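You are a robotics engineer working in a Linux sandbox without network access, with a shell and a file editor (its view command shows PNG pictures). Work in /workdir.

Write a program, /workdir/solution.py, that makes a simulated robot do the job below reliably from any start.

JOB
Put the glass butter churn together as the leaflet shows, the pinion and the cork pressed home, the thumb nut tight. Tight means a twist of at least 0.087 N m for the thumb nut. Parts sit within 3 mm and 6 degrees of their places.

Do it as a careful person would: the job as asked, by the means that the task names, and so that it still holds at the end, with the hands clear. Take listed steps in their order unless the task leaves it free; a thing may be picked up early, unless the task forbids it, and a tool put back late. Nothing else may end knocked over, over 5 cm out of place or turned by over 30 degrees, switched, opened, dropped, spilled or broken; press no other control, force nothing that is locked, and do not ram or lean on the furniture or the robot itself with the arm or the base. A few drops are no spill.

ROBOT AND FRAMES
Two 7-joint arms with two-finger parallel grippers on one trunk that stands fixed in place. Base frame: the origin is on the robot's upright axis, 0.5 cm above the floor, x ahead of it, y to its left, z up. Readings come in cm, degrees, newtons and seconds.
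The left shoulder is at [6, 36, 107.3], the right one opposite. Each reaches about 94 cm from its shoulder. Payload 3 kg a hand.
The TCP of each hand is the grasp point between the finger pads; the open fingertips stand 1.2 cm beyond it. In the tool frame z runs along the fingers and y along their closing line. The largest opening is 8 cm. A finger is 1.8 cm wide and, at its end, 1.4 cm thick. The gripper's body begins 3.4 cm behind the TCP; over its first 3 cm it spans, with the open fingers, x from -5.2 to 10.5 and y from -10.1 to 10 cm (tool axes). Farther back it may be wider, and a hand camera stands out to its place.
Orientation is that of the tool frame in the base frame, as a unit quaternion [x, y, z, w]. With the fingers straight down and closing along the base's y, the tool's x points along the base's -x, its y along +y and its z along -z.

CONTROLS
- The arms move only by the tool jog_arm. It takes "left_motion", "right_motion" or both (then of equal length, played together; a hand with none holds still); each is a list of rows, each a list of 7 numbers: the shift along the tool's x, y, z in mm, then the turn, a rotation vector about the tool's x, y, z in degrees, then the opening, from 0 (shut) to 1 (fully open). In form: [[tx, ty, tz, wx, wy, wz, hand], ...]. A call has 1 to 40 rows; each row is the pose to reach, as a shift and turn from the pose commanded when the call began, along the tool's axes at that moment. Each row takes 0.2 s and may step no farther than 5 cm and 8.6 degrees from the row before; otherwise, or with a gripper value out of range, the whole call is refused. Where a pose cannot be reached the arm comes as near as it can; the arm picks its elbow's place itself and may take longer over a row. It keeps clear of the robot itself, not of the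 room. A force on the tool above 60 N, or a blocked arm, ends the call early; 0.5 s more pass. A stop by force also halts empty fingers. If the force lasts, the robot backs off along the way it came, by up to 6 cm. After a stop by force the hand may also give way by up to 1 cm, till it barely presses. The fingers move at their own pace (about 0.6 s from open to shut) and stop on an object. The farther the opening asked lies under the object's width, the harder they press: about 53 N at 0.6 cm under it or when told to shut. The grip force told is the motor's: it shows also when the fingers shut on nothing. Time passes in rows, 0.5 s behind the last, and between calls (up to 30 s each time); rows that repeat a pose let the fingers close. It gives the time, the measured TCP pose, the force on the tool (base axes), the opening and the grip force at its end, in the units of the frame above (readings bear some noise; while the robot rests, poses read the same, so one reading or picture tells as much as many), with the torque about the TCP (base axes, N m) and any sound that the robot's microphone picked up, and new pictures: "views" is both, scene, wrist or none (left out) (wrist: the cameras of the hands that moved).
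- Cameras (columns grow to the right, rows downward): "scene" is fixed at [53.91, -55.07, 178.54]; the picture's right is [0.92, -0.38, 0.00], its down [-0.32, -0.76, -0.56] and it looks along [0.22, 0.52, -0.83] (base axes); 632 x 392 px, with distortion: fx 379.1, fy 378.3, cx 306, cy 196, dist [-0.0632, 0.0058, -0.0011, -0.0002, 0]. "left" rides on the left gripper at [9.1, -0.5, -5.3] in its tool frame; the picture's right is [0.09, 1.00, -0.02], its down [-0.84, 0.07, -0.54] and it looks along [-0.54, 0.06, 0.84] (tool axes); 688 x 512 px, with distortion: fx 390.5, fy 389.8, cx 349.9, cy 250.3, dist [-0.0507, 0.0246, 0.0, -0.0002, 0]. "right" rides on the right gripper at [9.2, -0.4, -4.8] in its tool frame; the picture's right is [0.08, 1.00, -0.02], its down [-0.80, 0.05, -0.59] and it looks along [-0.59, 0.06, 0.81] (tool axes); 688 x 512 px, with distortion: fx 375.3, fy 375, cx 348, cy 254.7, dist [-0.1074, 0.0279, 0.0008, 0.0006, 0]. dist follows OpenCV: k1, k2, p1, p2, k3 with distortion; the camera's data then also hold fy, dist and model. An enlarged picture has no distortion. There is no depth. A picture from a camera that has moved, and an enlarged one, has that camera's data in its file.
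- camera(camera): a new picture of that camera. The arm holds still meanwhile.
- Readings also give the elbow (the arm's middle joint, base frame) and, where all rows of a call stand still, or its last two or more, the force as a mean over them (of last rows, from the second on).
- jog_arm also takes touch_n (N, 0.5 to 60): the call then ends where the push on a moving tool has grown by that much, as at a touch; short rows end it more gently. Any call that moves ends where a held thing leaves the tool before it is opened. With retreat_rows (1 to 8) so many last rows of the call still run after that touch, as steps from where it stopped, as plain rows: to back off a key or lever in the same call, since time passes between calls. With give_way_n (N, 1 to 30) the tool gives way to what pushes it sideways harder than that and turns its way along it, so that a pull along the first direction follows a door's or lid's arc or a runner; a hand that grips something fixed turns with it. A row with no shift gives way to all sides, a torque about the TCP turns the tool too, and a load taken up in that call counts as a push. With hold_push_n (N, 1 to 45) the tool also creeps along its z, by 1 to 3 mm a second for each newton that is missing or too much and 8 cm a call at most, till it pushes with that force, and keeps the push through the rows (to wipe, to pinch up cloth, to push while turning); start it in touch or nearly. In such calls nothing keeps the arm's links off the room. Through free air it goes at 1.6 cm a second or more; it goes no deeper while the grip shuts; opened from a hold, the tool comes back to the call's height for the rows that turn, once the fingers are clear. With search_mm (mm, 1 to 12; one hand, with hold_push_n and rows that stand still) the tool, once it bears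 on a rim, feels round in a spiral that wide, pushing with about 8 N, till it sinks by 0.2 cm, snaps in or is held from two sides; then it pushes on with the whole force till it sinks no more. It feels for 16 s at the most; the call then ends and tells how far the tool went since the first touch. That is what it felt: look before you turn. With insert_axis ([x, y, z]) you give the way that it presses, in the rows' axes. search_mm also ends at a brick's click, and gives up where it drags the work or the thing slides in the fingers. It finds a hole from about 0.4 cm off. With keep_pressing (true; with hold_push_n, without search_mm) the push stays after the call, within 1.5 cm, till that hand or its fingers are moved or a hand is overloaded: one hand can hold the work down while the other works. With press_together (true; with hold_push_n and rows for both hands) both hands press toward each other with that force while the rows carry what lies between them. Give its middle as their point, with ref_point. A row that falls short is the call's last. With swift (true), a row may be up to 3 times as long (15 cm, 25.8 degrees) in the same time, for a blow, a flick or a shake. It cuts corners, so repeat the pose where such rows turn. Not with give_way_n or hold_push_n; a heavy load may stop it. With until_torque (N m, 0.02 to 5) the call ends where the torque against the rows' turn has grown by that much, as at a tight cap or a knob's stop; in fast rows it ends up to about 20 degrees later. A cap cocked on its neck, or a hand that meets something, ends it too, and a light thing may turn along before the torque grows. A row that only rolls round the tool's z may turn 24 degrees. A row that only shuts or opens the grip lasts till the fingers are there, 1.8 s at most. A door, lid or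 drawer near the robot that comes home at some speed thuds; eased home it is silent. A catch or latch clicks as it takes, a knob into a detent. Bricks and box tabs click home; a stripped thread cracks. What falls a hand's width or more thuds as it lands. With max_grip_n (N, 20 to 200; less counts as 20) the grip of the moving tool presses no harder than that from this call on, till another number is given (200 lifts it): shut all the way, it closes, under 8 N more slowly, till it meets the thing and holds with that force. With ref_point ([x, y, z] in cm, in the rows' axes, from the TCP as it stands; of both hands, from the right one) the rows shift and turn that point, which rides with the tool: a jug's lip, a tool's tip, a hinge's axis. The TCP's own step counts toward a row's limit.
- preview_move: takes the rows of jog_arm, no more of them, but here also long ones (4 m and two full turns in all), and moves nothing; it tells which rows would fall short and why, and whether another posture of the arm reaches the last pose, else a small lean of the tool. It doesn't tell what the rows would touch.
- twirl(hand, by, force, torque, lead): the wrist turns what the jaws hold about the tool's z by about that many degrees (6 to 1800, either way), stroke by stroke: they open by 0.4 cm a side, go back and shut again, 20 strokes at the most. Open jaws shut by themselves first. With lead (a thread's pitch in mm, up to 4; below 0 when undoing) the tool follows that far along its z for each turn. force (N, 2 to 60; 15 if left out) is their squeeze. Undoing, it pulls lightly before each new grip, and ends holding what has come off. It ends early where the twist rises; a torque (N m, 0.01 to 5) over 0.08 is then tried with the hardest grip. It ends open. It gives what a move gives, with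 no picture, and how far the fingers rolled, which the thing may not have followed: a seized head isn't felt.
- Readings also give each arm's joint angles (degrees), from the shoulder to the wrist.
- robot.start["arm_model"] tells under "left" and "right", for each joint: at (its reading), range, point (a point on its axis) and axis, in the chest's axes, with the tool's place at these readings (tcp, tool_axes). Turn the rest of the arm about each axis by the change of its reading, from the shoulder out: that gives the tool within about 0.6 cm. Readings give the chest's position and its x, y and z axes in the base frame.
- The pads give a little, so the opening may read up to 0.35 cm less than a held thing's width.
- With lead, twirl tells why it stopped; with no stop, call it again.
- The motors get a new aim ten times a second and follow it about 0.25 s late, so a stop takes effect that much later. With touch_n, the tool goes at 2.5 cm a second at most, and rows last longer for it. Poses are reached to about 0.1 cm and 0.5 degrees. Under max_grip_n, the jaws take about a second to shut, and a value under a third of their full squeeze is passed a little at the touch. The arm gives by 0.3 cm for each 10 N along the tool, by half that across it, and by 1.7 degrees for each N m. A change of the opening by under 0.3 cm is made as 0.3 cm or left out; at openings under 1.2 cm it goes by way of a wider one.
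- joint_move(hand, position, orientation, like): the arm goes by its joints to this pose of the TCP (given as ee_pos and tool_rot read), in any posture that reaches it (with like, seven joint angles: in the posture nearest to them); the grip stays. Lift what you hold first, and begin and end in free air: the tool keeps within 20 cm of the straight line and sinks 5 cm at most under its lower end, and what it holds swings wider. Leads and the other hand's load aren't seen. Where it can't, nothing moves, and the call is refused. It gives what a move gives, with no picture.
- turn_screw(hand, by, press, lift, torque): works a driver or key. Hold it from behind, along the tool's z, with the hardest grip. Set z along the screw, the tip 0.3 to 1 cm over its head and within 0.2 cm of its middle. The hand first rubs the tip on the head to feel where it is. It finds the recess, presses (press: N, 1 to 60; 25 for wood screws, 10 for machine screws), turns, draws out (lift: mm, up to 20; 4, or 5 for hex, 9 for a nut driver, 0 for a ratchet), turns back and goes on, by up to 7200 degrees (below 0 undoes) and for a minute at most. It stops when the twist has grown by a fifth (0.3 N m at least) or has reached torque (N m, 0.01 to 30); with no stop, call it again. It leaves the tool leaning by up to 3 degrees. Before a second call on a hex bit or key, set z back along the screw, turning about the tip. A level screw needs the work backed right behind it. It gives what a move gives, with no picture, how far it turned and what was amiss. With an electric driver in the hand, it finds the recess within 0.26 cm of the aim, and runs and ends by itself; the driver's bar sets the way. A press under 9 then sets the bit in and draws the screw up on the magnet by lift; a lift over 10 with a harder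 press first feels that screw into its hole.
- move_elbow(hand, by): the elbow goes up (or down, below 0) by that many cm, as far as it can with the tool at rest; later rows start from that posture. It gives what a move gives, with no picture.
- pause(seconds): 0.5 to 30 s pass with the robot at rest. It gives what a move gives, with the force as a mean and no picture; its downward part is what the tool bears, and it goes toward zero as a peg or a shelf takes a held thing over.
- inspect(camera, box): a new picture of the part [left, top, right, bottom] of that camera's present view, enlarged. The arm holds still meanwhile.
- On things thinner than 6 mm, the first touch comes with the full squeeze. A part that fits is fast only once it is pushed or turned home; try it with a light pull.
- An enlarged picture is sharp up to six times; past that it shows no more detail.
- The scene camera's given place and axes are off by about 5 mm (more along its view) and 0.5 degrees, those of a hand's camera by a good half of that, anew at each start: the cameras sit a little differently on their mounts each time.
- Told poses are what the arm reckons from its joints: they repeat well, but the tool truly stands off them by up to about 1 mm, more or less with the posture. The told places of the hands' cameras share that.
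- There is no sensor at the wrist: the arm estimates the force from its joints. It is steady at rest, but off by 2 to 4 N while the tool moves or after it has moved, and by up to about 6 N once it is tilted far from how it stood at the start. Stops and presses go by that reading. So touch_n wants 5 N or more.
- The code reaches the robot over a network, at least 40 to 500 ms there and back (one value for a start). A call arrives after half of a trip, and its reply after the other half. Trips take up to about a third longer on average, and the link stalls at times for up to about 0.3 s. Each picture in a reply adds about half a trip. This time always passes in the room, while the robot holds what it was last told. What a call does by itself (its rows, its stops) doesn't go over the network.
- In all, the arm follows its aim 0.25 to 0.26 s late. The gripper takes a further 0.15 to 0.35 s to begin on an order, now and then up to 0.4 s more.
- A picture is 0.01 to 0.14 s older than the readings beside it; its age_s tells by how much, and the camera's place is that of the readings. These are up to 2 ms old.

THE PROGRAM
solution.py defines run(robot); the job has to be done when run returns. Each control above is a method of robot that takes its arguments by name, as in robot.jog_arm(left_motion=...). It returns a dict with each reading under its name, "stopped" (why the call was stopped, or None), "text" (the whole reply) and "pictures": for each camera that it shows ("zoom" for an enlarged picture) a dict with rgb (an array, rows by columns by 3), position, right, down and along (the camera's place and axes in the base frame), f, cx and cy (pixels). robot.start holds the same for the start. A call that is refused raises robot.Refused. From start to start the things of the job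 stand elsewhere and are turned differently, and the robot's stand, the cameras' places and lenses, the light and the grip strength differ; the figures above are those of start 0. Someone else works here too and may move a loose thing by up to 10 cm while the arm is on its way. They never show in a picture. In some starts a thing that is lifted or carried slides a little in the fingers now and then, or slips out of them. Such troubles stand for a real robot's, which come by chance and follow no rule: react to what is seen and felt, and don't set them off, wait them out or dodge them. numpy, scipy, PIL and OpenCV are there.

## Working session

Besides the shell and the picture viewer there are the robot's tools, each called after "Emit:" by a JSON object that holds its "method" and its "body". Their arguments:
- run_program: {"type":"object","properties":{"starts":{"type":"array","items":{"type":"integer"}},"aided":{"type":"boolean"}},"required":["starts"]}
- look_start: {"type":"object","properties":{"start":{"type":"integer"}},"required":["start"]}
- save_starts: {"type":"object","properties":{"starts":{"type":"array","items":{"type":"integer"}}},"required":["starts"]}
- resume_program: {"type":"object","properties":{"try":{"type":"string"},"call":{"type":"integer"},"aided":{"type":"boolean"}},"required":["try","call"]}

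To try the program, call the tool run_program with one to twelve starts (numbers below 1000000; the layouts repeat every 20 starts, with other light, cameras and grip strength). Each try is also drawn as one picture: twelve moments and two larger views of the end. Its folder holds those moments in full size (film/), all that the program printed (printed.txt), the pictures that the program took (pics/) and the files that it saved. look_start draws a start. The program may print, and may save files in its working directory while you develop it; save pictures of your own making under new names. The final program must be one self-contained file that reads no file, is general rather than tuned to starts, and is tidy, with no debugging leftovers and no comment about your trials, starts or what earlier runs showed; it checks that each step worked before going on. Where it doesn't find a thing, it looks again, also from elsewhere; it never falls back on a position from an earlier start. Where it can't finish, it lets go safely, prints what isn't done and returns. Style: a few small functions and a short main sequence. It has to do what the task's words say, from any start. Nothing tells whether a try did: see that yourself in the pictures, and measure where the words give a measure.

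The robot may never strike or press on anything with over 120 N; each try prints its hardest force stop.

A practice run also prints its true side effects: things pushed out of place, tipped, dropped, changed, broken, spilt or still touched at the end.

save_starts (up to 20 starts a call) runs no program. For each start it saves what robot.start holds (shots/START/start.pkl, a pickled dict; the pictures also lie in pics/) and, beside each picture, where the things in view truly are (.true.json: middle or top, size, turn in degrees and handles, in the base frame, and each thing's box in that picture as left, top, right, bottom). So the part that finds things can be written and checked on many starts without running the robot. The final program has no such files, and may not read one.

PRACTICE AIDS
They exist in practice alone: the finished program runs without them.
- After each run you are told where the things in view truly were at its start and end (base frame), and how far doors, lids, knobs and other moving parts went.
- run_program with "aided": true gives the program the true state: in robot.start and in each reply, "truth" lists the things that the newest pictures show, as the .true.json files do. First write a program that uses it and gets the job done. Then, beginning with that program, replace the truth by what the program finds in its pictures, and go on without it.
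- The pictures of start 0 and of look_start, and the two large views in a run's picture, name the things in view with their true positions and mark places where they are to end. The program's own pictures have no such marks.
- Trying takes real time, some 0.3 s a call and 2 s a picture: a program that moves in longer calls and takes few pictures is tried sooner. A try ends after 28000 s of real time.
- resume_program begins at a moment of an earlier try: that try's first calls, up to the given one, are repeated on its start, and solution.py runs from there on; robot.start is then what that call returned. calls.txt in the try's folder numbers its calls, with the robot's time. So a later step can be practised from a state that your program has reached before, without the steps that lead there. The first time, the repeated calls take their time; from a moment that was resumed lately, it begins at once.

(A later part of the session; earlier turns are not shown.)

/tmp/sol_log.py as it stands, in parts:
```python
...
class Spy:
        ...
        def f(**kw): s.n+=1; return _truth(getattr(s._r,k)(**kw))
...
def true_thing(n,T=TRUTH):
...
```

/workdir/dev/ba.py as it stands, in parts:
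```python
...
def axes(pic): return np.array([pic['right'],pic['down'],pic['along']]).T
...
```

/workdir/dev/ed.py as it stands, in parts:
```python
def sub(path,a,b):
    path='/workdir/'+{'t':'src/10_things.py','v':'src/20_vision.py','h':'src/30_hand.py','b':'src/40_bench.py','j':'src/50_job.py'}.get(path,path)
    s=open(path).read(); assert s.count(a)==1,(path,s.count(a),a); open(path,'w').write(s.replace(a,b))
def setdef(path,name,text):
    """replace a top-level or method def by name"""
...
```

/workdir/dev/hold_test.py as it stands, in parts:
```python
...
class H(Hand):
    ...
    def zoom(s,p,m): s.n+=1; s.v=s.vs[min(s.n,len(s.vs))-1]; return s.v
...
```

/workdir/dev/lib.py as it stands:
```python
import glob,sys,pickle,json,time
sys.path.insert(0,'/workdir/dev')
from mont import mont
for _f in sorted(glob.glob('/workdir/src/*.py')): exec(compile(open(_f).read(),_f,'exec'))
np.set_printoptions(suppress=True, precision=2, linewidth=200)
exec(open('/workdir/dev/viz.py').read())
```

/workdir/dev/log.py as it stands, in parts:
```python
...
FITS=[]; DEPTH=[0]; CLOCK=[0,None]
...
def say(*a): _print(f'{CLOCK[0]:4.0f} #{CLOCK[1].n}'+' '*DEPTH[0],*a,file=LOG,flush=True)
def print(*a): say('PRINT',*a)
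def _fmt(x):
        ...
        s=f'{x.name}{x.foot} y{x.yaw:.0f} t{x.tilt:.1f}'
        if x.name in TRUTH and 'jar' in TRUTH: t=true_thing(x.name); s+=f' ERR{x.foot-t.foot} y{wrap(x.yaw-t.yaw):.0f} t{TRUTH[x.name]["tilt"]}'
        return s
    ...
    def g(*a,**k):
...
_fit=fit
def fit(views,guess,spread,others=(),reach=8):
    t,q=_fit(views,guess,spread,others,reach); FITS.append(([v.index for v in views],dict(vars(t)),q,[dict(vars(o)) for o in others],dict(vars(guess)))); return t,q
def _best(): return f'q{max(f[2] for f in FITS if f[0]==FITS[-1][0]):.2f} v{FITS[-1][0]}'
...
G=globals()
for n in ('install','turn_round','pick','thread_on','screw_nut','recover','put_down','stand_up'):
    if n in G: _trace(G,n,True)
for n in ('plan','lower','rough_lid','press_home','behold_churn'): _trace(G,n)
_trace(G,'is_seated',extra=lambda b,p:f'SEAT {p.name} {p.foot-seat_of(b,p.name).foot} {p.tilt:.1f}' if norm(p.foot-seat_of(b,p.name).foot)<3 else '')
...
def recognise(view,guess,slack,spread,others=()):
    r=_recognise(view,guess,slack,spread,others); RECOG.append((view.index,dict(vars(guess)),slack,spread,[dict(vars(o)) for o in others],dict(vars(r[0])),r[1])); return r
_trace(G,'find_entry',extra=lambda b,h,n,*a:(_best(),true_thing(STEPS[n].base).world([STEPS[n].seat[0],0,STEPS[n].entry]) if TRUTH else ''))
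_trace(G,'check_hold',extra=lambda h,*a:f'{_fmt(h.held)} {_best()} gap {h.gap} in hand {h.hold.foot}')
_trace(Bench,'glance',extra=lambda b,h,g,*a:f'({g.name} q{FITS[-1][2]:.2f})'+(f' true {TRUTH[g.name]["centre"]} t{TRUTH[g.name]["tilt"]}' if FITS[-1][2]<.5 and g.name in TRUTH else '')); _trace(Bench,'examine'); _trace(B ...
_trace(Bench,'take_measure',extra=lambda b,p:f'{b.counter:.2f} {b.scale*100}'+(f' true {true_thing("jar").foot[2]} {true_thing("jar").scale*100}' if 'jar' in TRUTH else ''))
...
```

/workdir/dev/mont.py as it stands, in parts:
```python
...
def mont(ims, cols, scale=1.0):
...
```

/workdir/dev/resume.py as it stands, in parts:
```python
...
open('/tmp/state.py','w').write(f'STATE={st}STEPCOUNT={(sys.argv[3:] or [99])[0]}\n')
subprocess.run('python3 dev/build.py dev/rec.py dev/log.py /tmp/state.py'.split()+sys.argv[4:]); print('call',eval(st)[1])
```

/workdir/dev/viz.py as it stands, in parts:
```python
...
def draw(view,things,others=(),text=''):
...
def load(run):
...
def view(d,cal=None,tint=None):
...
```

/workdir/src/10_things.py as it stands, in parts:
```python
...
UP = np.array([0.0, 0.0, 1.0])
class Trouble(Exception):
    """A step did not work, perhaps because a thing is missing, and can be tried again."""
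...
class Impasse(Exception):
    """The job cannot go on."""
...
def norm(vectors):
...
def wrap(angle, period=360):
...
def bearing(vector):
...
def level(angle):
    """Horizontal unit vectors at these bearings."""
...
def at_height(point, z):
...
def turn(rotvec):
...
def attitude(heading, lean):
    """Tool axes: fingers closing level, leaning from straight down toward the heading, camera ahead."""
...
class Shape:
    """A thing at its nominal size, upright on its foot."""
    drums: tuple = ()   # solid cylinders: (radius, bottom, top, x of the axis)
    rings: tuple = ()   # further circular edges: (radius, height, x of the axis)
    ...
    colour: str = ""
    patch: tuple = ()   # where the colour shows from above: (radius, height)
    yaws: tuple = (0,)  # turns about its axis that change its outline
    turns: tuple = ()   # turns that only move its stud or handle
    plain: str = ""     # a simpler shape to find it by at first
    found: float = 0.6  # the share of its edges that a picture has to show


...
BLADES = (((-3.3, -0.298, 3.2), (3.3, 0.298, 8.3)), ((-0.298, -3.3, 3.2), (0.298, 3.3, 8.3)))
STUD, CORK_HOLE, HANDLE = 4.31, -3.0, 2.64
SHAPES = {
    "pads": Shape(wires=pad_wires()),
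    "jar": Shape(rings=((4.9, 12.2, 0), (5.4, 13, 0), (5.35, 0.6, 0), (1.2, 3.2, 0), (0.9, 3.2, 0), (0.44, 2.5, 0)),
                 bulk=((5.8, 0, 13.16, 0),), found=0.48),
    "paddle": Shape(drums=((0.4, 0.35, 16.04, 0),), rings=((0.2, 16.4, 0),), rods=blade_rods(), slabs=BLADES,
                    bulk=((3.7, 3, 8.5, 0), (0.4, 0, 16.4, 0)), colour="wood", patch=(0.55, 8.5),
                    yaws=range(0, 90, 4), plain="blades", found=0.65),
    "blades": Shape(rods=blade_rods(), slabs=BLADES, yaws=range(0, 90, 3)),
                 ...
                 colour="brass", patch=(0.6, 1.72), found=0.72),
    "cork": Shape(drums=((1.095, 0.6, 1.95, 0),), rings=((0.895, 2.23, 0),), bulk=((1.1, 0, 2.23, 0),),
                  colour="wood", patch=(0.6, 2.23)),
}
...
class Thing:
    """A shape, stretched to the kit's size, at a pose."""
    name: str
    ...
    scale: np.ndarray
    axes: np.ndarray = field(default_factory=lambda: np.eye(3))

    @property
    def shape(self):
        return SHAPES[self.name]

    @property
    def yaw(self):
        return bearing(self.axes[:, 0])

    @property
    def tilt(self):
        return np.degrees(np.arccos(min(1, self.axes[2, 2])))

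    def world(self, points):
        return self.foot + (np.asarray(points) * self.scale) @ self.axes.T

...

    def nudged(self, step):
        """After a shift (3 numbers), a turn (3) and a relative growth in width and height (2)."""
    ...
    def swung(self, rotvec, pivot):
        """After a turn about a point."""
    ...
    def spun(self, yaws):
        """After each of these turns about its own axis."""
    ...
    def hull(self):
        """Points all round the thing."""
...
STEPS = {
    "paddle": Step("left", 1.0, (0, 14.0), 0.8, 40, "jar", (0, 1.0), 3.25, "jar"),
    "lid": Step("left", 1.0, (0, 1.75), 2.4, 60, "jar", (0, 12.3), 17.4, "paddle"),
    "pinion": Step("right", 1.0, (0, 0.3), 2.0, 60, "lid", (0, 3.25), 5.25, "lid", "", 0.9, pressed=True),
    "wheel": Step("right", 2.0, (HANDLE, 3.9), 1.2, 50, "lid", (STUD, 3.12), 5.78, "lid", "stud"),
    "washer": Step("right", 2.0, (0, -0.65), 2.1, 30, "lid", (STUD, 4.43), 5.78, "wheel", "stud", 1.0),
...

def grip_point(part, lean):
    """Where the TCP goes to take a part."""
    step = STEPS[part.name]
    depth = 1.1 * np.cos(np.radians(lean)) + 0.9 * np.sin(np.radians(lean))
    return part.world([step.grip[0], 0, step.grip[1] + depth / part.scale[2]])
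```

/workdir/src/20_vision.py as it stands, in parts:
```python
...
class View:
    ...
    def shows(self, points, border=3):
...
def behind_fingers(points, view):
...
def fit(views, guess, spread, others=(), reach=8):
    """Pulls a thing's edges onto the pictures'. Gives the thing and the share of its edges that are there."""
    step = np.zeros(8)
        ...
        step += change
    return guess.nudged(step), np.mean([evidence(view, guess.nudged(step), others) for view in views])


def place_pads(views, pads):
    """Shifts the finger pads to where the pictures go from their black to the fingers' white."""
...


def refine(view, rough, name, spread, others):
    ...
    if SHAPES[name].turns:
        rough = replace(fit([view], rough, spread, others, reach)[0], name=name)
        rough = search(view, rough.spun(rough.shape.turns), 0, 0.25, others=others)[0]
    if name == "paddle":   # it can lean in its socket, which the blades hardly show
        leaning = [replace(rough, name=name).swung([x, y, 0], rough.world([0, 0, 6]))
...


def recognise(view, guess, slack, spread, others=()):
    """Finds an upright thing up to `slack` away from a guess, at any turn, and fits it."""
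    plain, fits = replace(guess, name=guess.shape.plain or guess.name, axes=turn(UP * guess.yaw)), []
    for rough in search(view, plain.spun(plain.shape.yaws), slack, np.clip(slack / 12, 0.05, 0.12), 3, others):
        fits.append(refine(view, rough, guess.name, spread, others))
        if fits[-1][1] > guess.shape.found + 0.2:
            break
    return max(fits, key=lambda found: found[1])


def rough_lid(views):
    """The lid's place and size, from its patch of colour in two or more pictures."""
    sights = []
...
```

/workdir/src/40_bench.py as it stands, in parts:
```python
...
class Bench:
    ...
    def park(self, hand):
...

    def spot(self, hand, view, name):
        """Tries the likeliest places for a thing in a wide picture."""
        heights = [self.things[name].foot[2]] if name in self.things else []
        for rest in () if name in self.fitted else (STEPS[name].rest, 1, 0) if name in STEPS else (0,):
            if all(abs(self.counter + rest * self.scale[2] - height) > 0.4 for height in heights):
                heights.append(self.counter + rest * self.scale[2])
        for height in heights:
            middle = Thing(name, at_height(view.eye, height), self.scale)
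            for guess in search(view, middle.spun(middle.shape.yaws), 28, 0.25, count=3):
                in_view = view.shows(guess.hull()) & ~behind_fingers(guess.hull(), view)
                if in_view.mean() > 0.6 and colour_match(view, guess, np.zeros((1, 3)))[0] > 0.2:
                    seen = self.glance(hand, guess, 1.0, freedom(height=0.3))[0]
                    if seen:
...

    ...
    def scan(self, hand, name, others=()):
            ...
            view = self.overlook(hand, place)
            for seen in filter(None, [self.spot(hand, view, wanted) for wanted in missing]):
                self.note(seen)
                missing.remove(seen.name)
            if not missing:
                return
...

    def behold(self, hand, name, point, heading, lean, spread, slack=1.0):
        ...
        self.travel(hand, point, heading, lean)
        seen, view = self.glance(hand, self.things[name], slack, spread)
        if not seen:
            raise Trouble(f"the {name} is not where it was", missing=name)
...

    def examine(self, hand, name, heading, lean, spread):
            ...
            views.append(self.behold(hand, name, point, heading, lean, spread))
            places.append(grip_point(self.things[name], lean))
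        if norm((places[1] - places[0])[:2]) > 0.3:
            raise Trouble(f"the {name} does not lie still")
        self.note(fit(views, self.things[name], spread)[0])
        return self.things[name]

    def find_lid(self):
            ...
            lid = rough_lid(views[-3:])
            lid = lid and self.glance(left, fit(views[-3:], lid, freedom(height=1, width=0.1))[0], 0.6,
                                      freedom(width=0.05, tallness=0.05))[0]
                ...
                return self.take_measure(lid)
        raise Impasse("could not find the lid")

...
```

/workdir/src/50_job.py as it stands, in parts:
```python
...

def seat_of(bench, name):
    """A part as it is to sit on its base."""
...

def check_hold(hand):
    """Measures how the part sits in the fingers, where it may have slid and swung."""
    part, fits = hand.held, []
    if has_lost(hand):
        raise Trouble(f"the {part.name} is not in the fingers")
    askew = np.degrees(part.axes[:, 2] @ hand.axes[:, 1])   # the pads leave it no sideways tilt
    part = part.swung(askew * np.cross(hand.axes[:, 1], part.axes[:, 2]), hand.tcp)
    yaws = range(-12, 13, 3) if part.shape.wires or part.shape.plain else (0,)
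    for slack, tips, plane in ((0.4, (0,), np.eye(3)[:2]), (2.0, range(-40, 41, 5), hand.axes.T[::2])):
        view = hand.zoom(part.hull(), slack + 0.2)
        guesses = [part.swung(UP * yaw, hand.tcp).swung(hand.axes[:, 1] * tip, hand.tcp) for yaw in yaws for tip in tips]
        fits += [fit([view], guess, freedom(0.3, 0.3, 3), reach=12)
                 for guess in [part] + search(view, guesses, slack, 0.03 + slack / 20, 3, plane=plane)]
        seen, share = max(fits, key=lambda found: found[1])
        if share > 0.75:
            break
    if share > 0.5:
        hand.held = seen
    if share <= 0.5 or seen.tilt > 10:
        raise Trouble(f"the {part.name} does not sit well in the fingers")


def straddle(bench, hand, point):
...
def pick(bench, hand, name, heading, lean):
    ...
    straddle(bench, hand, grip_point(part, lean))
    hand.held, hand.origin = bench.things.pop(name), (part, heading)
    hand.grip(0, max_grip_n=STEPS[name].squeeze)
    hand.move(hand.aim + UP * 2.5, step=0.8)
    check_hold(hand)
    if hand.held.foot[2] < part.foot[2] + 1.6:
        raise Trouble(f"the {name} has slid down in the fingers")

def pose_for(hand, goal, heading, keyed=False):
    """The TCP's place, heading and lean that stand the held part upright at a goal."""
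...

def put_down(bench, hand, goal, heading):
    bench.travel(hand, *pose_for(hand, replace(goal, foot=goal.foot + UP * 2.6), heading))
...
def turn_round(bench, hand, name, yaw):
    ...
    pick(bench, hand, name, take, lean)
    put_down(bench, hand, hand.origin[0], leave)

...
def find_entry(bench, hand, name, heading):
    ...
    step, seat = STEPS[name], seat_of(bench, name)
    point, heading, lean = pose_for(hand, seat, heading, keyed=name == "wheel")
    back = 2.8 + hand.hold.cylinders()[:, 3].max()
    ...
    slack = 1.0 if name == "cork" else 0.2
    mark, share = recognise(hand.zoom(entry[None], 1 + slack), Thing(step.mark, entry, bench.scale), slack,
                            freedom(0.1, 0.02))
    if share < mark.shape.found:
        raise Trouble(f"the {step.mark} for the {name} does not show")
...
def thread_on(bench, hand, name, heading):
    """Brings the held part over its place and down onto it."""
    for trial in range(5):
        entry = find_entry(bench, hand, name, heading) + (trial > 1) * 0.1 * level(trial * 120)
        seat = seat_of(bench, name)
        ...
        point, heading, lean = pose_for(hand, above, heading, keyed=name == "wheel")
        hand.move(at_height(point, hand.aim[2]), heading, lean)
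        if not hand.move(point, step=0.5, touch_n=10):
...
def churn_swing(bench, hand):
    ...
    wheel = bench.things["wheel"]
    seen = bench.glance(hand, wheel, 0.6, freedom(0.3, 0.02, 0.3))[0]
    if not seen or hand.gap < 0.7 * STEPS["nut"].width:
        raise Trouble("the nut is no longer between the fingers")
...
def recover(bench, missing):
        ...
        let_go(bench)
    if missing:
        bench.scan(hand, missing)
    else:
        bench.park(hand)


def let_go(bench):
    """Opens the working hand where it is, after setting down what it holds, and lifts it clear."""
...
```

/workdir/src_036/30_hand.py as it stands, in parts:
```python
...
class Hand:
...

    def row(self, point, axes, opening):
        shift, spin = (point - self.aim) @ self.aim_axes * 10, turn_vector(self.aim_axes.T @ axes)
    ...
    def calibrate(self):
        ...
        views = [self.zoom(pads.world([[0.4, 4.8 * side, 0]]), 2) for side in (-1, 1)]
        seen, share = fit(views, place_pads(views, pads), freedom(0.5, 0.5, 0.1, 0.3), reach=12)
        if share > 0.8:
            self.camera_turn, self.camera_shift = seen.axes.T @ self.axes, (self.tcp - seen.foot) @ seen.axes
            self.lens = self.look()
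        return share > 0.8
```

View /tmp/a.png

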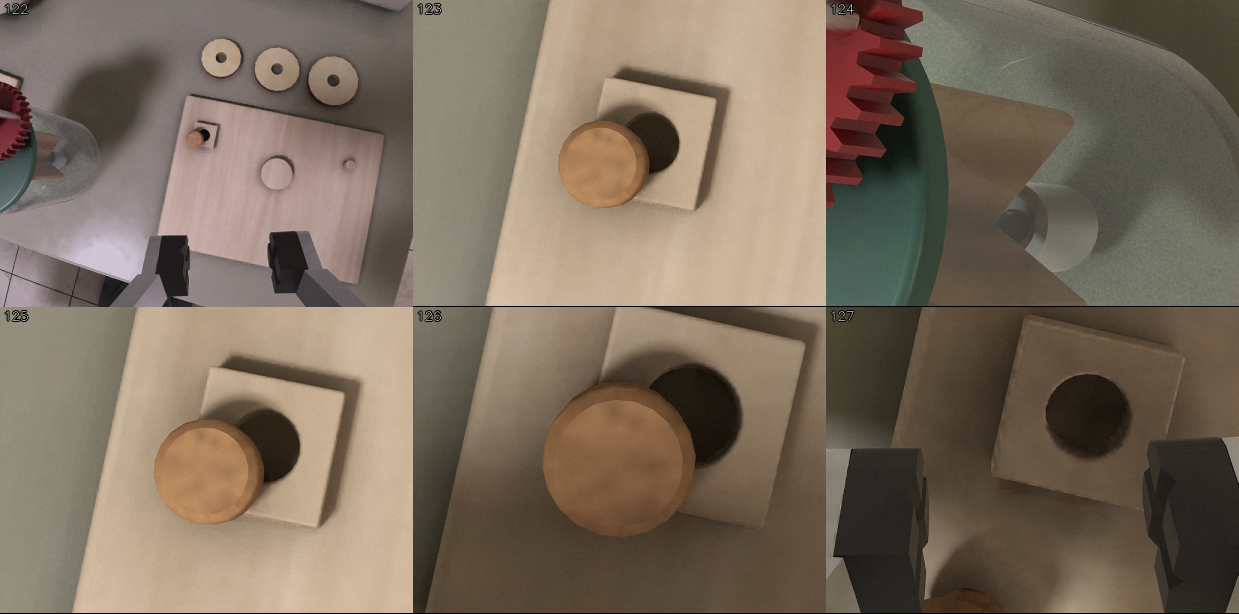

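```bash
cd /workdir && cat > dev/fallen.py <<'E'
exec(open('/workdir/dev/lib.py').read())
def fallen_views(run,name,zoom=True):
    out=[]
    for i,d in enumerate(load(run)):
        T=d['T']
        if name in T and T[name]['tilt']>60 and ('dist' not in d['pic'])==zoom:
            v=view(d); c=np.array(T[name]['centre'])
            if v.shows(c,70): v.index=i; v.T=T; out.append(v)
    return out
if __name__=='__main__':
    ims=[]
    for run in ('038_start92','026_start54','019_start43'):
        V=fallen_views(run,'cork'); print(run,[v.index for v in V],[v.index for v in fallen_views(run,'cork',False)],V and V[0].T['cork'])
        ims+=[draw(v,[],text=f'{run} {v.index}') for v in V[:2]]
    cv2.imwrite('/tmp/a.png',mont(ims,3,.55))
E
python3 dev/fallen.py | cut -c1-330
```

```text
038_start92 [129, 133, 136, 140, 143, 147, 148, 150, 154, 157, 161, 165, 166] [128, 132, 139, 146, 149, 153, 160, 164] {'name': 'cork bung', 'centre': [68.9, -14.2, 96.2], 'size': [2.2, 2.2, 2.2], 'yaw': 70.0, 'tilt': 90, 'foot_top_z': [94.8, 97.5]}
026_start54 [131, 134, 138, 141, 148, 150, 154, 156, 161, 163, 165, 167] [137, 147, 158, 164] {'name': 'cork bung', 'centre': [80.2, -6.4, 85.8], 'size': [2.1, 2.1, 2.0], 'yaw': -71.0, 'tilt': 90, 'foot_top_z': [84.4, 87.3]}
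019_start43 [311, 313, 314, 315, 316] [312, 318, 322, 325, 328, 329, 330, 331, 332, 333, 334, 336, 340, 343, 345, 346, 347, 348, 349, 350, 351] {'name': 'cork bung', 'centre': [75.3, -8.7, 85.4], 'size': [1.9, 1.9, 2.2], 'yaw': 172.0, 'tilt': 180, 'foot_top_z': [84.3, 86.5]}
```

View /tmp/a.png

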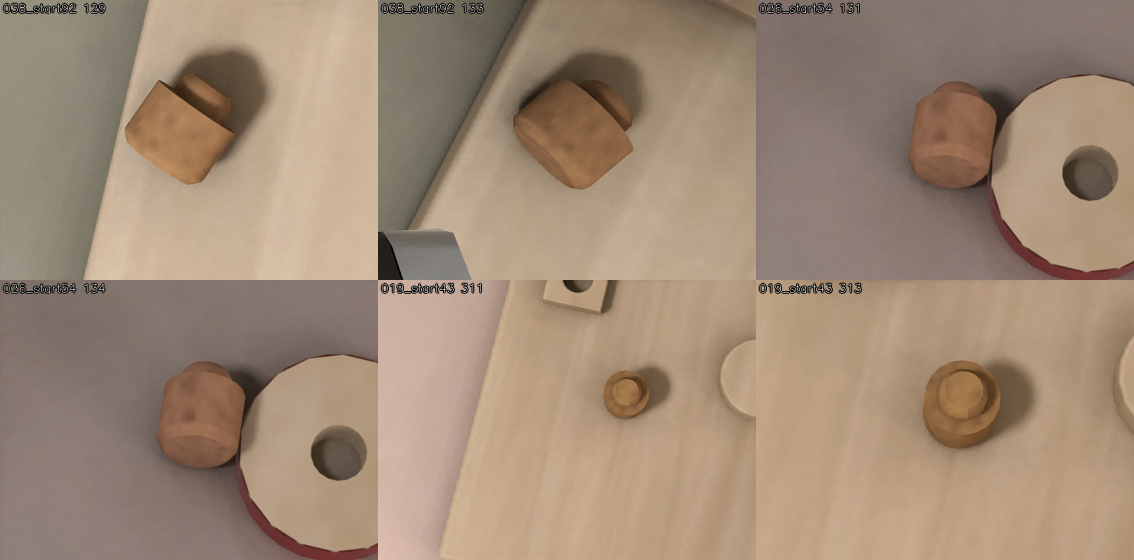

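```bash
cd /workdir
python3 - <<'E'
exec(open('/workdir/dev/ed.py').read())
sub('t','''    plain: str = ""''','''    fallen: tuple = ()  # other ways in which it comes to rest: (tilt, height of its foot over the ground)
    plain: str = ""''')
sub('t','''patch=(0.55, 8.5),
                    yaws=range(0, 90, 4), plain''','''patch=(0.55, 7.5),
                    yaws=range(0, 90, 4), fallen=((90, 2.63),), plain''')
sub('t','''    patch: tuple = ()   # where the colour shows from above: (radius, height)''','''    patch: tuple = (0, 0)   # where the colour shows: (radius, height)''')
sub('t','''drums=((1.095, 0.6, 1.95, 0),), rings=((0.895, 2.23, 0),), bulk=((1.1, 0, 2.23, 0),),
                  colour="wood", patch=(0.6, 2.23)),''','''drums=((1.095, 0.6, 1.95, 0), (0.7, 0.2, 0.6, 0)), rings=((0.895, 2.23, 0), (0.52, 0, 0)),
                  bulk=((1.1, 0, 2.23, 0),), colour="wood", patch=(0.6, 1.6), fallen=((90, 1.1), (180, 2.23))),''')
sub('t','''    def world(self, points):''','''    @property
    def middle(self):
        return self.world(UP * self.shape.patch[1])

    def world(self, points):''')
sub('t','np.arccos(min(1, self.axes[2, 2]))','np.arccos(np.clip(self.axes[2, 2], -1, 1))')
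setdef('t','cylinders','''
    def aspects(self):
        """In each turn about the vertical that changes its outline."""
        if 45 < self.tilt < 135:
            return [self.swung(UP * yaw, self.middle) for yaw in range(0, 360, 4 if self.shape.plain else 15)]
        return self.spun(self.shape.yaws)

    def cylinders(self):
        """Upright cylinders that hold the thing: rows of x, y, top, radius."""
        lift = UP * np.sin(np.radians(self.tilt)) * self.scale[0]
        return np.array([[*(self.world([x, 0, z]) + lift * radius), radius * self.scale[0]]
                         for radius, *ends, x in self.shape.drums + self.shape.bulk for z in ends[int(self.tilt < 45):]])
''')
setdef('t','grip_point','''
def grip_point(part, lean):
    """Where the TCP goes to take a part."""
    step = STEPS[part.name]
    depth = 1.1 * np.cos(np.radians(lean)) + 0.9 * abs(np.sin(np.radians(lean)))
    if part.tilt > 45:
        return at_height(part.world(UP * (step.grip[1] + 1.15)), part.hull()[:, 2].min() + max(depth + 0.1, part.shape.fallen[0][1] * part.scale[0]))
    return part.world([step.grip[0], 0, step.grip[1] + depth / part.scale[2]])
''')
sub('t','''        return at_height(part.world(UP * (step.grip[1] + 1.15)), part.hull()[:, 2].min() + max(depth + 0.1, part.shape.fallen[0][1] * part.scale[0]))
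''','''        point = part.world(UP * (step.grip[1] + 1.15))
        return at_height(point, max(point[2], part.hull()[:, 2].min() + depth + 0.1))
''')
sub('v','''    if name == "paddle":   # it can''','''    if rough.name == "blades":   # the paddle can''')
setdef('v','recognise','''
def recognise(view, guess, slack, spread, others=()):
    """Finds a thing up to `slack` away from a guess, at any turn about the vertical, and fits it."""
    plain, fits = guess, []
    if guess.tilt < 45:
        plain = replace(guess, name=guess.shape.plain or guess.name, axes=turn(UP * guess.yaw))
    for rough in search(view, plain.aspects(), slack, np.clip(slack / 12, 0.05, 0.12), 3, others):
        fits.append(refine(view, rough, guess.name, spread, others))
        if fits[-1][1] > min(guess.shape.found + 0.2, 0.85):
            break
    return best_of(fits)
''')
sub('v','''def place_pads(''','''def best_of(fits):
    return max(fits, key=lambda found: found[1])


def place_pads(''')
sub('j','max(fits, key=lambda found: found[1])','best_of(fits)')
setdef('b','glance','''
    def glance(self, hand, guesses, slack, spread):
        """Looks for a thing near some guesses from where the hand is. Gives the thing, or None, and the picture."""
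        first = guesses[0]
        view = hand.zoom(np.vstack([first.swung(UP * yaw, first.middle).hull() for yaw in (0, 90, 180, 270)]), slack + 0.2)
        others = [thing for thing in (hand.held, *self.things.values()) if thing and thing.name != first.name]
        seen, share = best_of(recognise(view, guess, slack, spread, others) for guess in guesses)
        return seen if share > seen.shape.found else None, view

    def resting(self, name):
        """How a thing may stand or lie: for each ground that it may be on, a list of its poses over the origin."""
        if name in self.fitted:
            return [[Thing(name, UP * self.things[name].foot[2], self.scale)]]
        grounds = [(STEPS[name].rest if name in STEPS else 0, ())]
        if name in STEPS and name in self.things:
            grounds += [(height, SHAPES[name].fallen) for height in (0.5, 13.8)[:1 + ("lid" in self.fitted)]]
        return [[Thing(name, UP * (self.counter + (height + foot) * self.scale[2]), self.scale,
                       turn([0, tilt, 0]) @ turn(UP * 45)) for tilt, foot in ((0, 0), *fallen)]
                for height, fallen in grounds]
''')
setdef('b','spot','''
    def spot(self, hand, view, name):
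        """Tries the likeliest places for a thing in a wide picture."""
        for poses in self.resting(name):
            for guess in likely_places(view, poses)[:3]:
                rivals = [replace(pose, foot=pose.foot + at_height(guess.middle - pose.middle, 0))
                          for pose in poses if abs(pose.tilt - guess.tilt) > 45]
                seen = self.glance(hand, [guess, *rivals], 1.0, freedom(height=0.3, tilt=3 * bool(rivals)))[0]
                if seen:
                    return seen
        return None
''')
sub('v','''def rough_lid(''','''def likely_places(view, poses):
    """Where in a wide picture a thing may be, in one of these poses. The likeliest place comes first."""
    fits = []
    for pose in poses:
        for guess in search(view, replace(pose, foot=at_height(view.eye, pose.foot[2])).aspects(), 28, 0.25, count=3):
            in_view = view.shows(guess.hull()) & ~behind_fingers(guess.hull(), view)
            if in_view.mean() > 0.6 and colour_match(view, guess, np.zeros((1, 3)))[0] > 0.2:
                fits.append((guess, fit([view], guess, freedom(0.3, 0.3, 3), reach=4)[1]))
    return [guess for guess, _ in sorted(fits, key=lambda found: -found[1])]


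def rough_lid(''')
sub('b','self.glance(hand, self.things[name], slack','self.glance(hand, [self.things[name]], slack')
sub('b','fit(views[-3:], lid, freedom(height=1, width=0.1))[0], 0.6','fit(views[-3:], lid, freedom(height=1, width=0.1))[:1], 0.6')
sub('j','bench.glance(hand, wheel,','bench.glance(hand, [wheel],')
sub('dev/log.py',"""extra=lambda b,h,g,*a:f'({g.name} q{FITS[-1][2]:.2f})'+(f' true {TRUTH[g.name]["centre"]} t{TRUTH[g.name]["tilt"]}' if FITS[-1][2]<.5 and g.name in TRUTH else ''))""","""extra=lambda b,h,g,*a:f'({g[0].name} {_best()[:5]})'+(f' true {TRUTH[g[0].name]["centre"]} t{TRUTH[g[0].name]["tilt"]}' if float(_best()[1:5])<.6 and g[0].name in TRUTH else ''))""")
E
cat > dev/fallen_test.py <<'E'
exec(open('/workdir/dev/fallen.py').read().split('if __name')[0])
ims=[]
for run,name in (('038_start92','cork'),('026_start54','cork'),('019_start43','cork'),('036_start78','paddle'),('021_start51','paddle')):
    W=fallen_views(run,name,False); Z=fallen_views(run,name)
    if not W: print(run,'none'); continue
    T=W[0].T; j=true_thing('jar',T); c=np.array(T[name]['centre'])
    b=object.__new__(Bench); b.things={name:0}; b.fitted=[]; b.counter=j.foot[2]; b.scale=j.scale; poses=b.resting(name)[1]
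    print(run,T[name]['tilt'],end=' wide: '); t0=time.time()
    for v in W[:5]:
        G=likely_places(v,poses); k=[i for i,g in enumerate(G) if norm((g.middle-c)[:2])<1.5]
        print(k[:1],[round(G[i].tilt) for i in k[:1]],end=' ')
        if v is W[0] and name=='paddle': t,q=recognise(v,G[0],1,freedom(height=.3,tilt=3)); ims.append(draw(v,[t],text=f'{q:.2f}'))
    print(round((time.time()-t0)/len(W[:5]),1),'s')
    for v in Z[:5]:
        F=[recognise(v,replace(p,foot=p.foot+at_height(c-p.middle,0)),1,freedom(height=.3,tilt=3)) for p in poses]; t,q=best_of(F)
        print('   ',v.index,np.round([f[1] for f in F],2),t.world(UP*(1.115 if name=='cork' else 8.2))-c,round(t.tilt))
        if v is Z[0]: ims.append(draw(v,[t],text=f'{q:.2f}'))
cv2.imwrite('/tmp/a.png',mont(ims[:6],3,.55))
E
python3 dev/fallen_test.py
```

```text
038_start92 90 wide: [1] [180] [1] [0] [0] [0] [0] [0] [0] [0] 1.2 s
    129 [0.51 0.68 0.46] [-0.08 -0.12 -0.16] 90
    133 [0.52 0.77 0.49] [-0.09 -0.18 -0.22] 90
    136 [0.53 0.75 0.5 ] [-0.08 -0.19 -0.23] 90
    140 [0.62 0.78 0.56] [-0.11 -0.11 -0.1 ] 90
    143 [0.57 0.76 0.5 ] [-0.11 -0.12 -0.12] 90
026_start54 90 wide: [0] [0] [0] [0] [0] [90] [0] [0] 1.2 s
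    131 [0.61 0.83 0.54] [-0.   -0.08  0.11] 91
    134 [0.66 0.84 0.54] [-0.01 -0.08  0.12] 91
    138 [0.62 0.82 0.51] [-0.04 -0.08  0.14] 91
    141 [0.66 0.83 0.53] [-0.06 -0.08  0.16] 91
    148 [0.54 0.7  0.45] [ 0.02 -0.09  0.1 ] 91
019_start43 180 wide: [0] [180] [] [] [] [] [] [] [] [] 1.1 s
    311 [0.78 0.53 0.92] [ 0.02  0.08 -0.31] 180
    313 [0.76 0.45 0.92] [ 0.02  0.04 -0.19] 179
    314 [0.7  0.43 0.95] [ 0.01 -0.06 -0.11] 179
    315 [0.66 0.36 0.94] [-0.   -0.07 -0.11] 180
    316 [0.56 0.43 0.61] [-0.42 -0.12 -0.2 ] 176
036_start78 81 wide: [0] [90] [0] [90] [1] [90] [0] [90] [0] [90] 4.0 s
    35 [0.48 0.66] [ 0.12  0.53 -1.33] 90
    38 [0.38 0.53] [ 0.35  0.45 -1.17] 90
    39 [0.34 0.41] [ 0.4   0.48 -1.27] 89
    41 [0.45 0.52] [ 0.38  0.47 -1.36] 90
    42 [0.32 0.46] [ 0.38  0.33 -1.21] 90
021_start51 90 wide: [0] [90] [0] [90] 4.4 s
    32 [0.41 0.91] [ 0.02  0.02 -0.08] 92
    33 [0.34 0.91] [ 0.    0.08 -0.06] 91
    34 [0.34 0.92] [-0.    0.08 -0.05] 91
    35 [0.38 0.9 ] [ 0.02  0.02 -0.08] 92
    36 [0.3 0.9] [-0.    0.08 -0.05] 91
```

View /tmp/a.png

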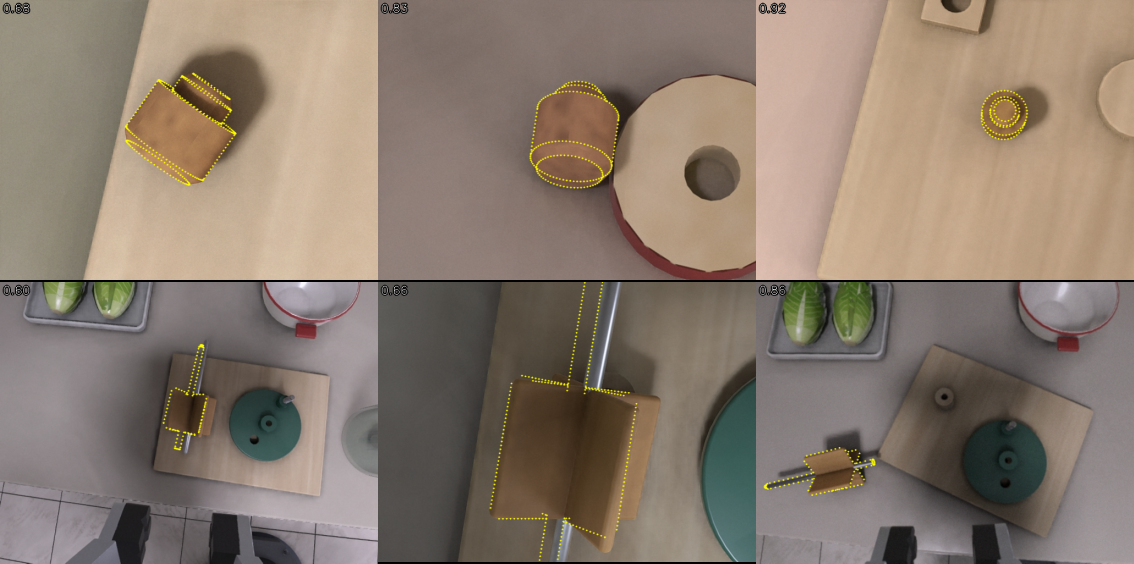

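```bash
cd /workdir && python3 - <<'E'
exec(open('/workdir/dev/ed.py').read())
sub('t','''    """A shape, stretched to the kit's size, at a pose."""''','''    """A shape, stretched to the kit's size, at a pose. `share` is how much of its outline showed when it was seen."""''')
sub('t','''np.eye(3))

    @property
    def shape(self):
        return SHAPES[self.name]
''','''np.eye(3))
    share: float = 0.0

    @property
    def shape(self):
        return SHAPES[self.name]

    @property
    def found(self):
        return self.share > self.shape.least_share

    @property
    def certain(self):
        return self.share > min(self.shape.least_share + 0.2, 0.85)
''')
s=open('src/10_things.py').read().replace('found=','least_share=').replace('    found: float = 0.6  # the share of its edges that a picture has to show','    least_share: float = 0.6   # of its outline, that a picture has to show'); open('src/10_things.py','w').write(s)
sub('t','''                  bulk=((1.1, 0, 2.23, 0),), colour="wood", patch=(0.6, 1.6), fallen''','''                  cores=((0.89, 1.9, 2.23, 0), (0.51, 0, 0.25, 0)), bulk=((1.1, 0, 2.23, 0),),
                  colour="wood", patch=(0.6, 1.6), fallen''')
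sub('v',''' Gives the thing and the share of its edges that are there."""''','"""')
sub('v','''the pictures'."""
    step =''','''those in the pictures."""
    step =''')
sub('v','''    return guess.nudged(step), np.mean([evidence(view, guess.nudged(step), others) for view in views])''','''    seen = guess.nudged(step)
    return replace(seen, share=np.mean([evidence(view, seen, others) for view in views]))''')
sub('v','return max(fits, key=lambda found: found[1])','return max(fits, key=lambda thing: thing.share)')
sub('v','others, reach)[0], name=name','others, reach), name=name')
sub('v','fits[-1][1] > min(guess.shape.found + 0.2, 0.85)','fits[-1].certain')
sub('v','fits.append((guess, fit([view], guess, freedom(0.3, 0.3, 3), reach=4)[1]))','fits.append(fit([view], guess, freedom(0.3), reach=4))')
sub('v','[guess for guess, _ in sorted(fits, key=lambda found: -found[1])]','sorted(fits, key=lambda thing: -thing.share)')
sub('h','seen, share = fit','seen = fit'); sub('h','if share > 0.8','if seen.certain'); sub('h','return share > 0.8','return seen.certain')
setdef('b','glance','''
    def glance(self, hand, guesses, slack, spread):
        """Looks for a thing near some guesses from where the hand is. Gives the best match and the picture."""
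        first = guesses[0]
        turned = [first.swung(UP * yaw, first.middle).hull() for yaw in range(0, 360, 90 if first.tilt < 45 else 360)]
        view = hand.zoom(np.vstack(turned), slack + 0.2)
        others = [thing for thing in (hand.held, *self.things.values()) if thing and thing.name != first.name]
        return best_of(recognise(view, guess, slack, spread, others) for guess in guesses), view
''')
setdef('b','resting','''
    def resting(self, name):
        """How a thing may stand or lie: for each ground that it may be on, a list of its poses over the origin."""
        if name in self.fitted:
            return [[Thing(name, UP * self.things[name].foot[2], self.scale)]]
        grounds, ways = [STEPS[name].rest if name in STEPS else 0], [(0, 0)]
        if name in STEPS and name in self.things:
            grounds += [ground for ground in (1, 0, LID_TOP)[:2 + ("lid" in self.fitted)] if abs(ground - grounds[0]) > 0.5]
            ways += SHAPES[name].fallen
        return [[Thing(name, UP * (self.counter + (ground + foot) * self.scale[2]), self.scale,
                       turn([0, tilt, 0]) @ turn(UP * 45)) for tilt, foot in ways] for ground in grounds]
''')
sub('t','STUD, CORK_HOLE, HANDLE = 4.31, -3.0, 2.64','STUD, CORK_HOLE, HANDLE, LID_TOP = 4.31, -3.0, 2.64, 13.8')
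setdef('b','spot','''
    def spot(self, hand, view, name):
        """Tries the likeliest places for a thing in a wide picture. Gives the best match."""
        fits = [Thing(name, view.eye, self.scale)]
        for poses in self.resting(name):
            for guess in likely_places(view, poses)[:3]:
                rivals = [replace(pose, foot=pose.foot + at_height(guess.middle - pose.middle, 0))
                          for pose in poses if abs(pose.tilt - guess.tilt) > 45]
                fits.append(self.glance(hand, [guess, *rivals], 1.0, freedom(height=0.3, tilt=3 * bool(rivals)))[0])
                if fits[-1].certain:
                    return fits[-1]
        return best_of(fits)
''')
sub('b','''            for seen in filter(None, [self.spot(hand, view, wanted) for wanted in missing]):
                self.note(seen)
                missing.remove(seen.name)
''','''            for seen in [self.spot(hand, view, wanted) for wanted in missing]:
                if seen.found:
                    self.note(seen)
                    missing.remove(seen.name)
''')
sub('b','if not seen:','if not seen.found:')
s=open('src/40_bench.py').read(); a=s.index('            lid = lid and self.glance'); b=s.index('        raise Impasse("could not find the lid")')
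sub('b',s[a:b],'''            if lid:
                lid = fit(views[-3:], lid, freedom(height=1, width=0.1))
                lid = self.glance(left, [lid], 0.6, freedom(width=0.05, tallness=0.05))[0]
                if lid.found:
                    return self.take_measure(lid)
''')
sub('b','self.things[name], spread)[0])','self.things[name], spread))')
sub('b','places.append(grip_point(self.things[name], lean))','places.append(self.things[name].middle)')
sub('j','mark, share = recognise','mark = recognise'); sub('j','''                            freedom(0.1, 0.02))
    if share < mark.shape.found:''','''                     freedom(0.1, 0.02))
    if not mark.found:''')
sub('j','if not seen or hand.gap','if not seen.found or hand.gap')
sub('h','''    def row(self,''','''    @property
    def righting_lean(self):
        """The lean at which the held part stands upright."""
        return np.degrees(np.arctan2(self.hold.axes[0, 2], -self.hold.axes[2, 2]))

    def row(self,''')
setdef('j','check_hold','''
def check_hold(hand):
    """Measures how the part sits in the fingers, where it may have slid and swung."""
    part, across, fits = hand.held, hand.axes[:, 1], []
    if has_lost(hand):
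        raise Trouble(f"the {part.name} is not in the fingers")
    askew = np.degrees(part.axes[:, 2] @ across)   # the pads leave it no sideways tilt
    part = part.swung(askew * np.cross(across, part.axes[:, 2]), hand.tcp)
    turned = [part.swung(part.axes[:, 2] * yaw, hand.tcp) for yaw in (0, -3, 3, -6, 6)]
    for slack, tips, plane in ((0.4, (0,), np.eye(3)[:2]), (2.0, range(-40, 41, 5), hand.axes.T[::2])):
        view = hand.zoom(part.hull(), slack + 0.2)
        guesses = [thing.swung(across * tip, hand.tcp) for thing in turned for tip in tips]
        fits += [fit([view], guess, freedom(0.3, 0.3, 3), reach=12)
                 for guess in [part] + search(view, guesses, slack, 0.03 + slack / 20, 3, plane=plane)]
        if best_of(fits).share > 0.75:
            break
    if best_of(fits).share < 0.5:
        raise Trouble(f"the {part.name} does not show between the fingers")
    hand.held = best_of(fits)
    if abs(wrap(hand.righting_lean - hand.origin[2], 90)) > (30 if part.shape.fallen else 10):
        raise Trouble(f"the {part.name} has swung in the fingers")
''')
sub('j','(part, heading)\n','(part, heading, lean)\n')
sub('j','hand.held.foot[2] < part.foot[2] + 1.6','grip_point(hand.held, lean)[2] < hand.tcp[2] - 0.9')
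setdef('j','pose_for','''
def pose_for(hand, foot, heading, lean=45):
    """The TCP's place, heading and lean that bring the held part's foot to a point, upright or on its side."""
    lean = np.clip(lean + wrap(hand.righting_lean - lean, 90), BACKWARD, BACKWARD + 95)
    lean = hand.lean if abs(lean - hand.lean) < 1 else lean
    return foot - attitude(heading, lean) @ hand.hold.foot, heading, lean
''')
setdef('j','put_down','''
def put_down(bench, hand, goal, heading, lean):
    bench.travel(hand, *pose_for(hand, goal.foot + UP * 2.6, heading, lean))
    hand.settle(0.07)
    lower(hand, goal.foot[2])
    release(bench, hand)
''')
sub('j','hand.origin[0], leave)','hand.origin[0], leave, lean)')
setdef('j','take_up','''
def fallen_grip(bench, hand, part, leans, period):
    """The least awkward grip that heads toward a fallen part's top, give or take periods: strain, heading, lean."""
    top = bearing(part.axes[:, 2])
    grips = [(heading + wrap(top - heading, period), lean) for lean in leans
             for heading in hand.headings(part.foot, lean) if abs(wrap(top - heading, period)) < 3]
    return min([(strain(bench, hand, part, *grip, 4), *grip) for grip in grips], default=(99, 0, 0))


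def lay_ready(bench, hand, name):
    """Lays a fallen part on its side in the open, with its top toward the arm."""
    capsized = bench.things[name].tilt > 135
    _, heading, lean = fallen_grip(bench, hand, bench.things[name], *(((50,), 5) if capsized else ((0, 20, 40), 180)))
    pick(bench, hand, name, heading, lean)
    part, lean = hand.origin[0], BACKWARD if capsized else 0
    middle = bench.homes["nut"].foot + UP * 1.1 if name == "cork" else part.middle
    heading = min(hand.headings(middle, lean),
                  key=lambda heading: attitude(heading, lean) @ hand.hold.axes[:, 2] @ level(hand.facing(middle)))
    foot = middle - attitude(heading, lean) @ (hand.hold.middle - hand.hold.foot)
    put_down(bench, hand, replace(part, foot=foot), heading, lean)
    bench.park(hand)
    bench.scan(hand, name)


def take_up(bench, hand, name):
    """Picks a part up so that it can be fitted, moving it first if it lies badly. Gives the heading to fit it with."""
    leans, keyed = (35, 41, 47), bool(SHAPES[name].turns)
    for trial in range(5):
        part, seat = bench.things[name], seat_of(bench, name)
        if part.tilt > 45:
            cost, take, lean = fallen_grip(bench, hand, part, (BACKWARD,), 360)
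            leave = plan(bench, hand, seat, seat, (BACKWARD + 90,), any_turn=True)[3]
            if part.tilt < 135 and cost < 3 + trial:
                break
            lay_ready(bench, hand, name)
        else:
            least, _, *best = plan(bench, hand, replace(part, axes=seat.axes), seat, leans, any_turn=True)
            cost, lean, take, leave = plan(bench, hand, part, seat, leans, any_turn=not keyed)
            if cost < least + 1 + trial:
                break
            turn_round(bench, hand, name, seat.yaw + best[0] - best[1])
    else:
        raise Impasse(f"the {name} lies so that it cannot be taken")
    pick(bench, hand, name, take, lean)
    return leave
''')
sub('j','''def seat_of(bench, name):''','''BACKWARD = -25   # the farthest that a hand can lean back with its fingertips on a flat top


def seat_of(bench, name):''')
sub('j','pose_for(hand, seat, heading, keyed=name == "wheel")','pose_for(hand, seat.foot, heading)')
s=open('src/50_job.py').read(); a=s.index('    for trial in range(5):\n        entry ='); b=s.index('        hand.move(at_height(point, hand.aim[2]), heading, lean)')
sub('j',s[a:b],'''    if name == "wheel":   # its handle is to point away from the pinion
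        heading += wrap(seat_of(bench, name).yaw - hand.held.yaw + hand.heading - heading)
    for trial in range(5):
        entry = find_entry(bench, hand, name, heading) + (trial > 1) * 0.1 * level(trial * 120)
        seat = seat_of(bench, name)
        bench.travel(hand, *pose_for(hand, entry + UP * 0.5, heading))
        check_hold(hand)
        point, heading, lean = pose_for(hand, entry + UP * 0.5, heading)
''')
sub('j','''    if missing:
        bench.scan(hand, missing)
    else:
        bench.park(hand)
''','''    bench.park(hand)
    if missing:
        bench.scan(hand, missing)
''')
# dev
L='dev/log.py'
sub(L,'t,q=_fit(views,guess,spread,others,reach);','t=_fit(views,guess,spread,others,reach); q=t.share;'); sub(L,'dict(vars(guess)))); return t,q','dict(vars(guess)))); return t')
sub(L,'dict(vars(r[0])),r[1]))','dict(vars(r)),r.share))'); sub(L,"'stand_up'","'lay_ready'"); sub(L,"('plan','lower'","('plan','fallen_grip','lower'")
sub(L,"        if x.name in TRUTH and 'jar' in TRUTH:","        if x.name in TRUTH and 'jar' in TRUTH and x.tilt>45: s+=f' ERR{x.world(UP*(8.2 if x.name==\"paddle\" else 1.115))-TRUTH[x.name][\"centre\"]} t{TRUTH[x.name][\"tilt\"]}'\n        elif x.name in TRUTH and 'jar' in TRUTH:")
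open('dev/lib.py','a').write('Thing.__iter__=lambda s:iter((s,s.share)); Thing.__getitem__=lambda s,i:(s,s.share)[i]\n')
E
sed -i 's/b.resting(name)\[1\]/b.resting(name)[0]/' dev/fallen_test.py; python3 dev/fallen_test.py | head -15
cat > dev/drop.py <<'E'
# dev only: lay a part down in odd ways, to practise the recovery
import random
DROPS={'paddle':1,'cork':1}
_thread_on=thread_on
def thread_on(bench,hand,name,heading):
    if DROPS.get(name):
        DROPS[name]-=1; home=hand.origin[0]; random.seed(int(home.foot[0]*100))
        if name=='cork':
            p=bench.homes['pinion'].foot+np.array([random.uniform(0,6),random.uniform(-3,1),random.uniform(5,8)])
            bench.travel(hand,p,hand.facing(p)-random.uniform(-30,220),-25)
        else:
            p=home.foot+np.array([random.uniform(0,5),random.uniform(7,10),16])
            bench.travel(hand,p,hand.facing(p)+random.uniform(-30,220),10)
        hand.grip(3.5); hand.grip(0); hand.robot.pause(seconds=3); say('PRINT test drop')
        raise Trouble('dropped')
    _thread_on(bench,hand,name,heading)
ORDER=("survey","paddle","lid","pinion","wheel","washer","nut","cork")
E
python3 dev/build.py dev/rec.py dev/log.py dev/drop.py
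```

```text
038_start92 90 wide: [1] [90] [2] [0] [1] [0] [0] [0] [0] [90] 1.2 s
    129 [0.56 0.73 0.48] [-0.07 -0.12 -0.09] 90
    133 [0.51 0.79 0.44] [-0.09 -0.15 -0.17] 90
    136 [0.53 0.75 0.5 ] [-0.09 -0.16 -0.17] 90
    140 [0.54 0.79 0.52] [-0.12 -0.07 -0.02] 90
    143 [0.53 0.77 0.47] [-0.11 -0.08 -0.06] 90
026_start54 90 wide: [0] [0] [0] [0] [1] [90] [0] [0] 1.2 s
    131 [0.66 0.89 0.54] [-0.04 -0.09  0.18] 91
    134 [0.59 0.9  0.53] [-0.04 -0.09  0.19] 91
    138 [0.59 0.88 0.49] [-0.08 -0.08  0.22] 91
    141 [0.57 0.86 0.54] [-0.09 -0.08  0.25] 91
    148 [0.53 0.75 0.44] [ 0.01 -0.09  0.16] 90
019_start43 180 wide: [0] [180] [] [] [] [] [] [] [] [] 1.1 s
    311 [0.77 0.48 0.92] [-0.03  0.07  0.01] 180
    313 [0.74 0.43 0.91] [-0.    0.03 -0.11] 180
1476 lines
```

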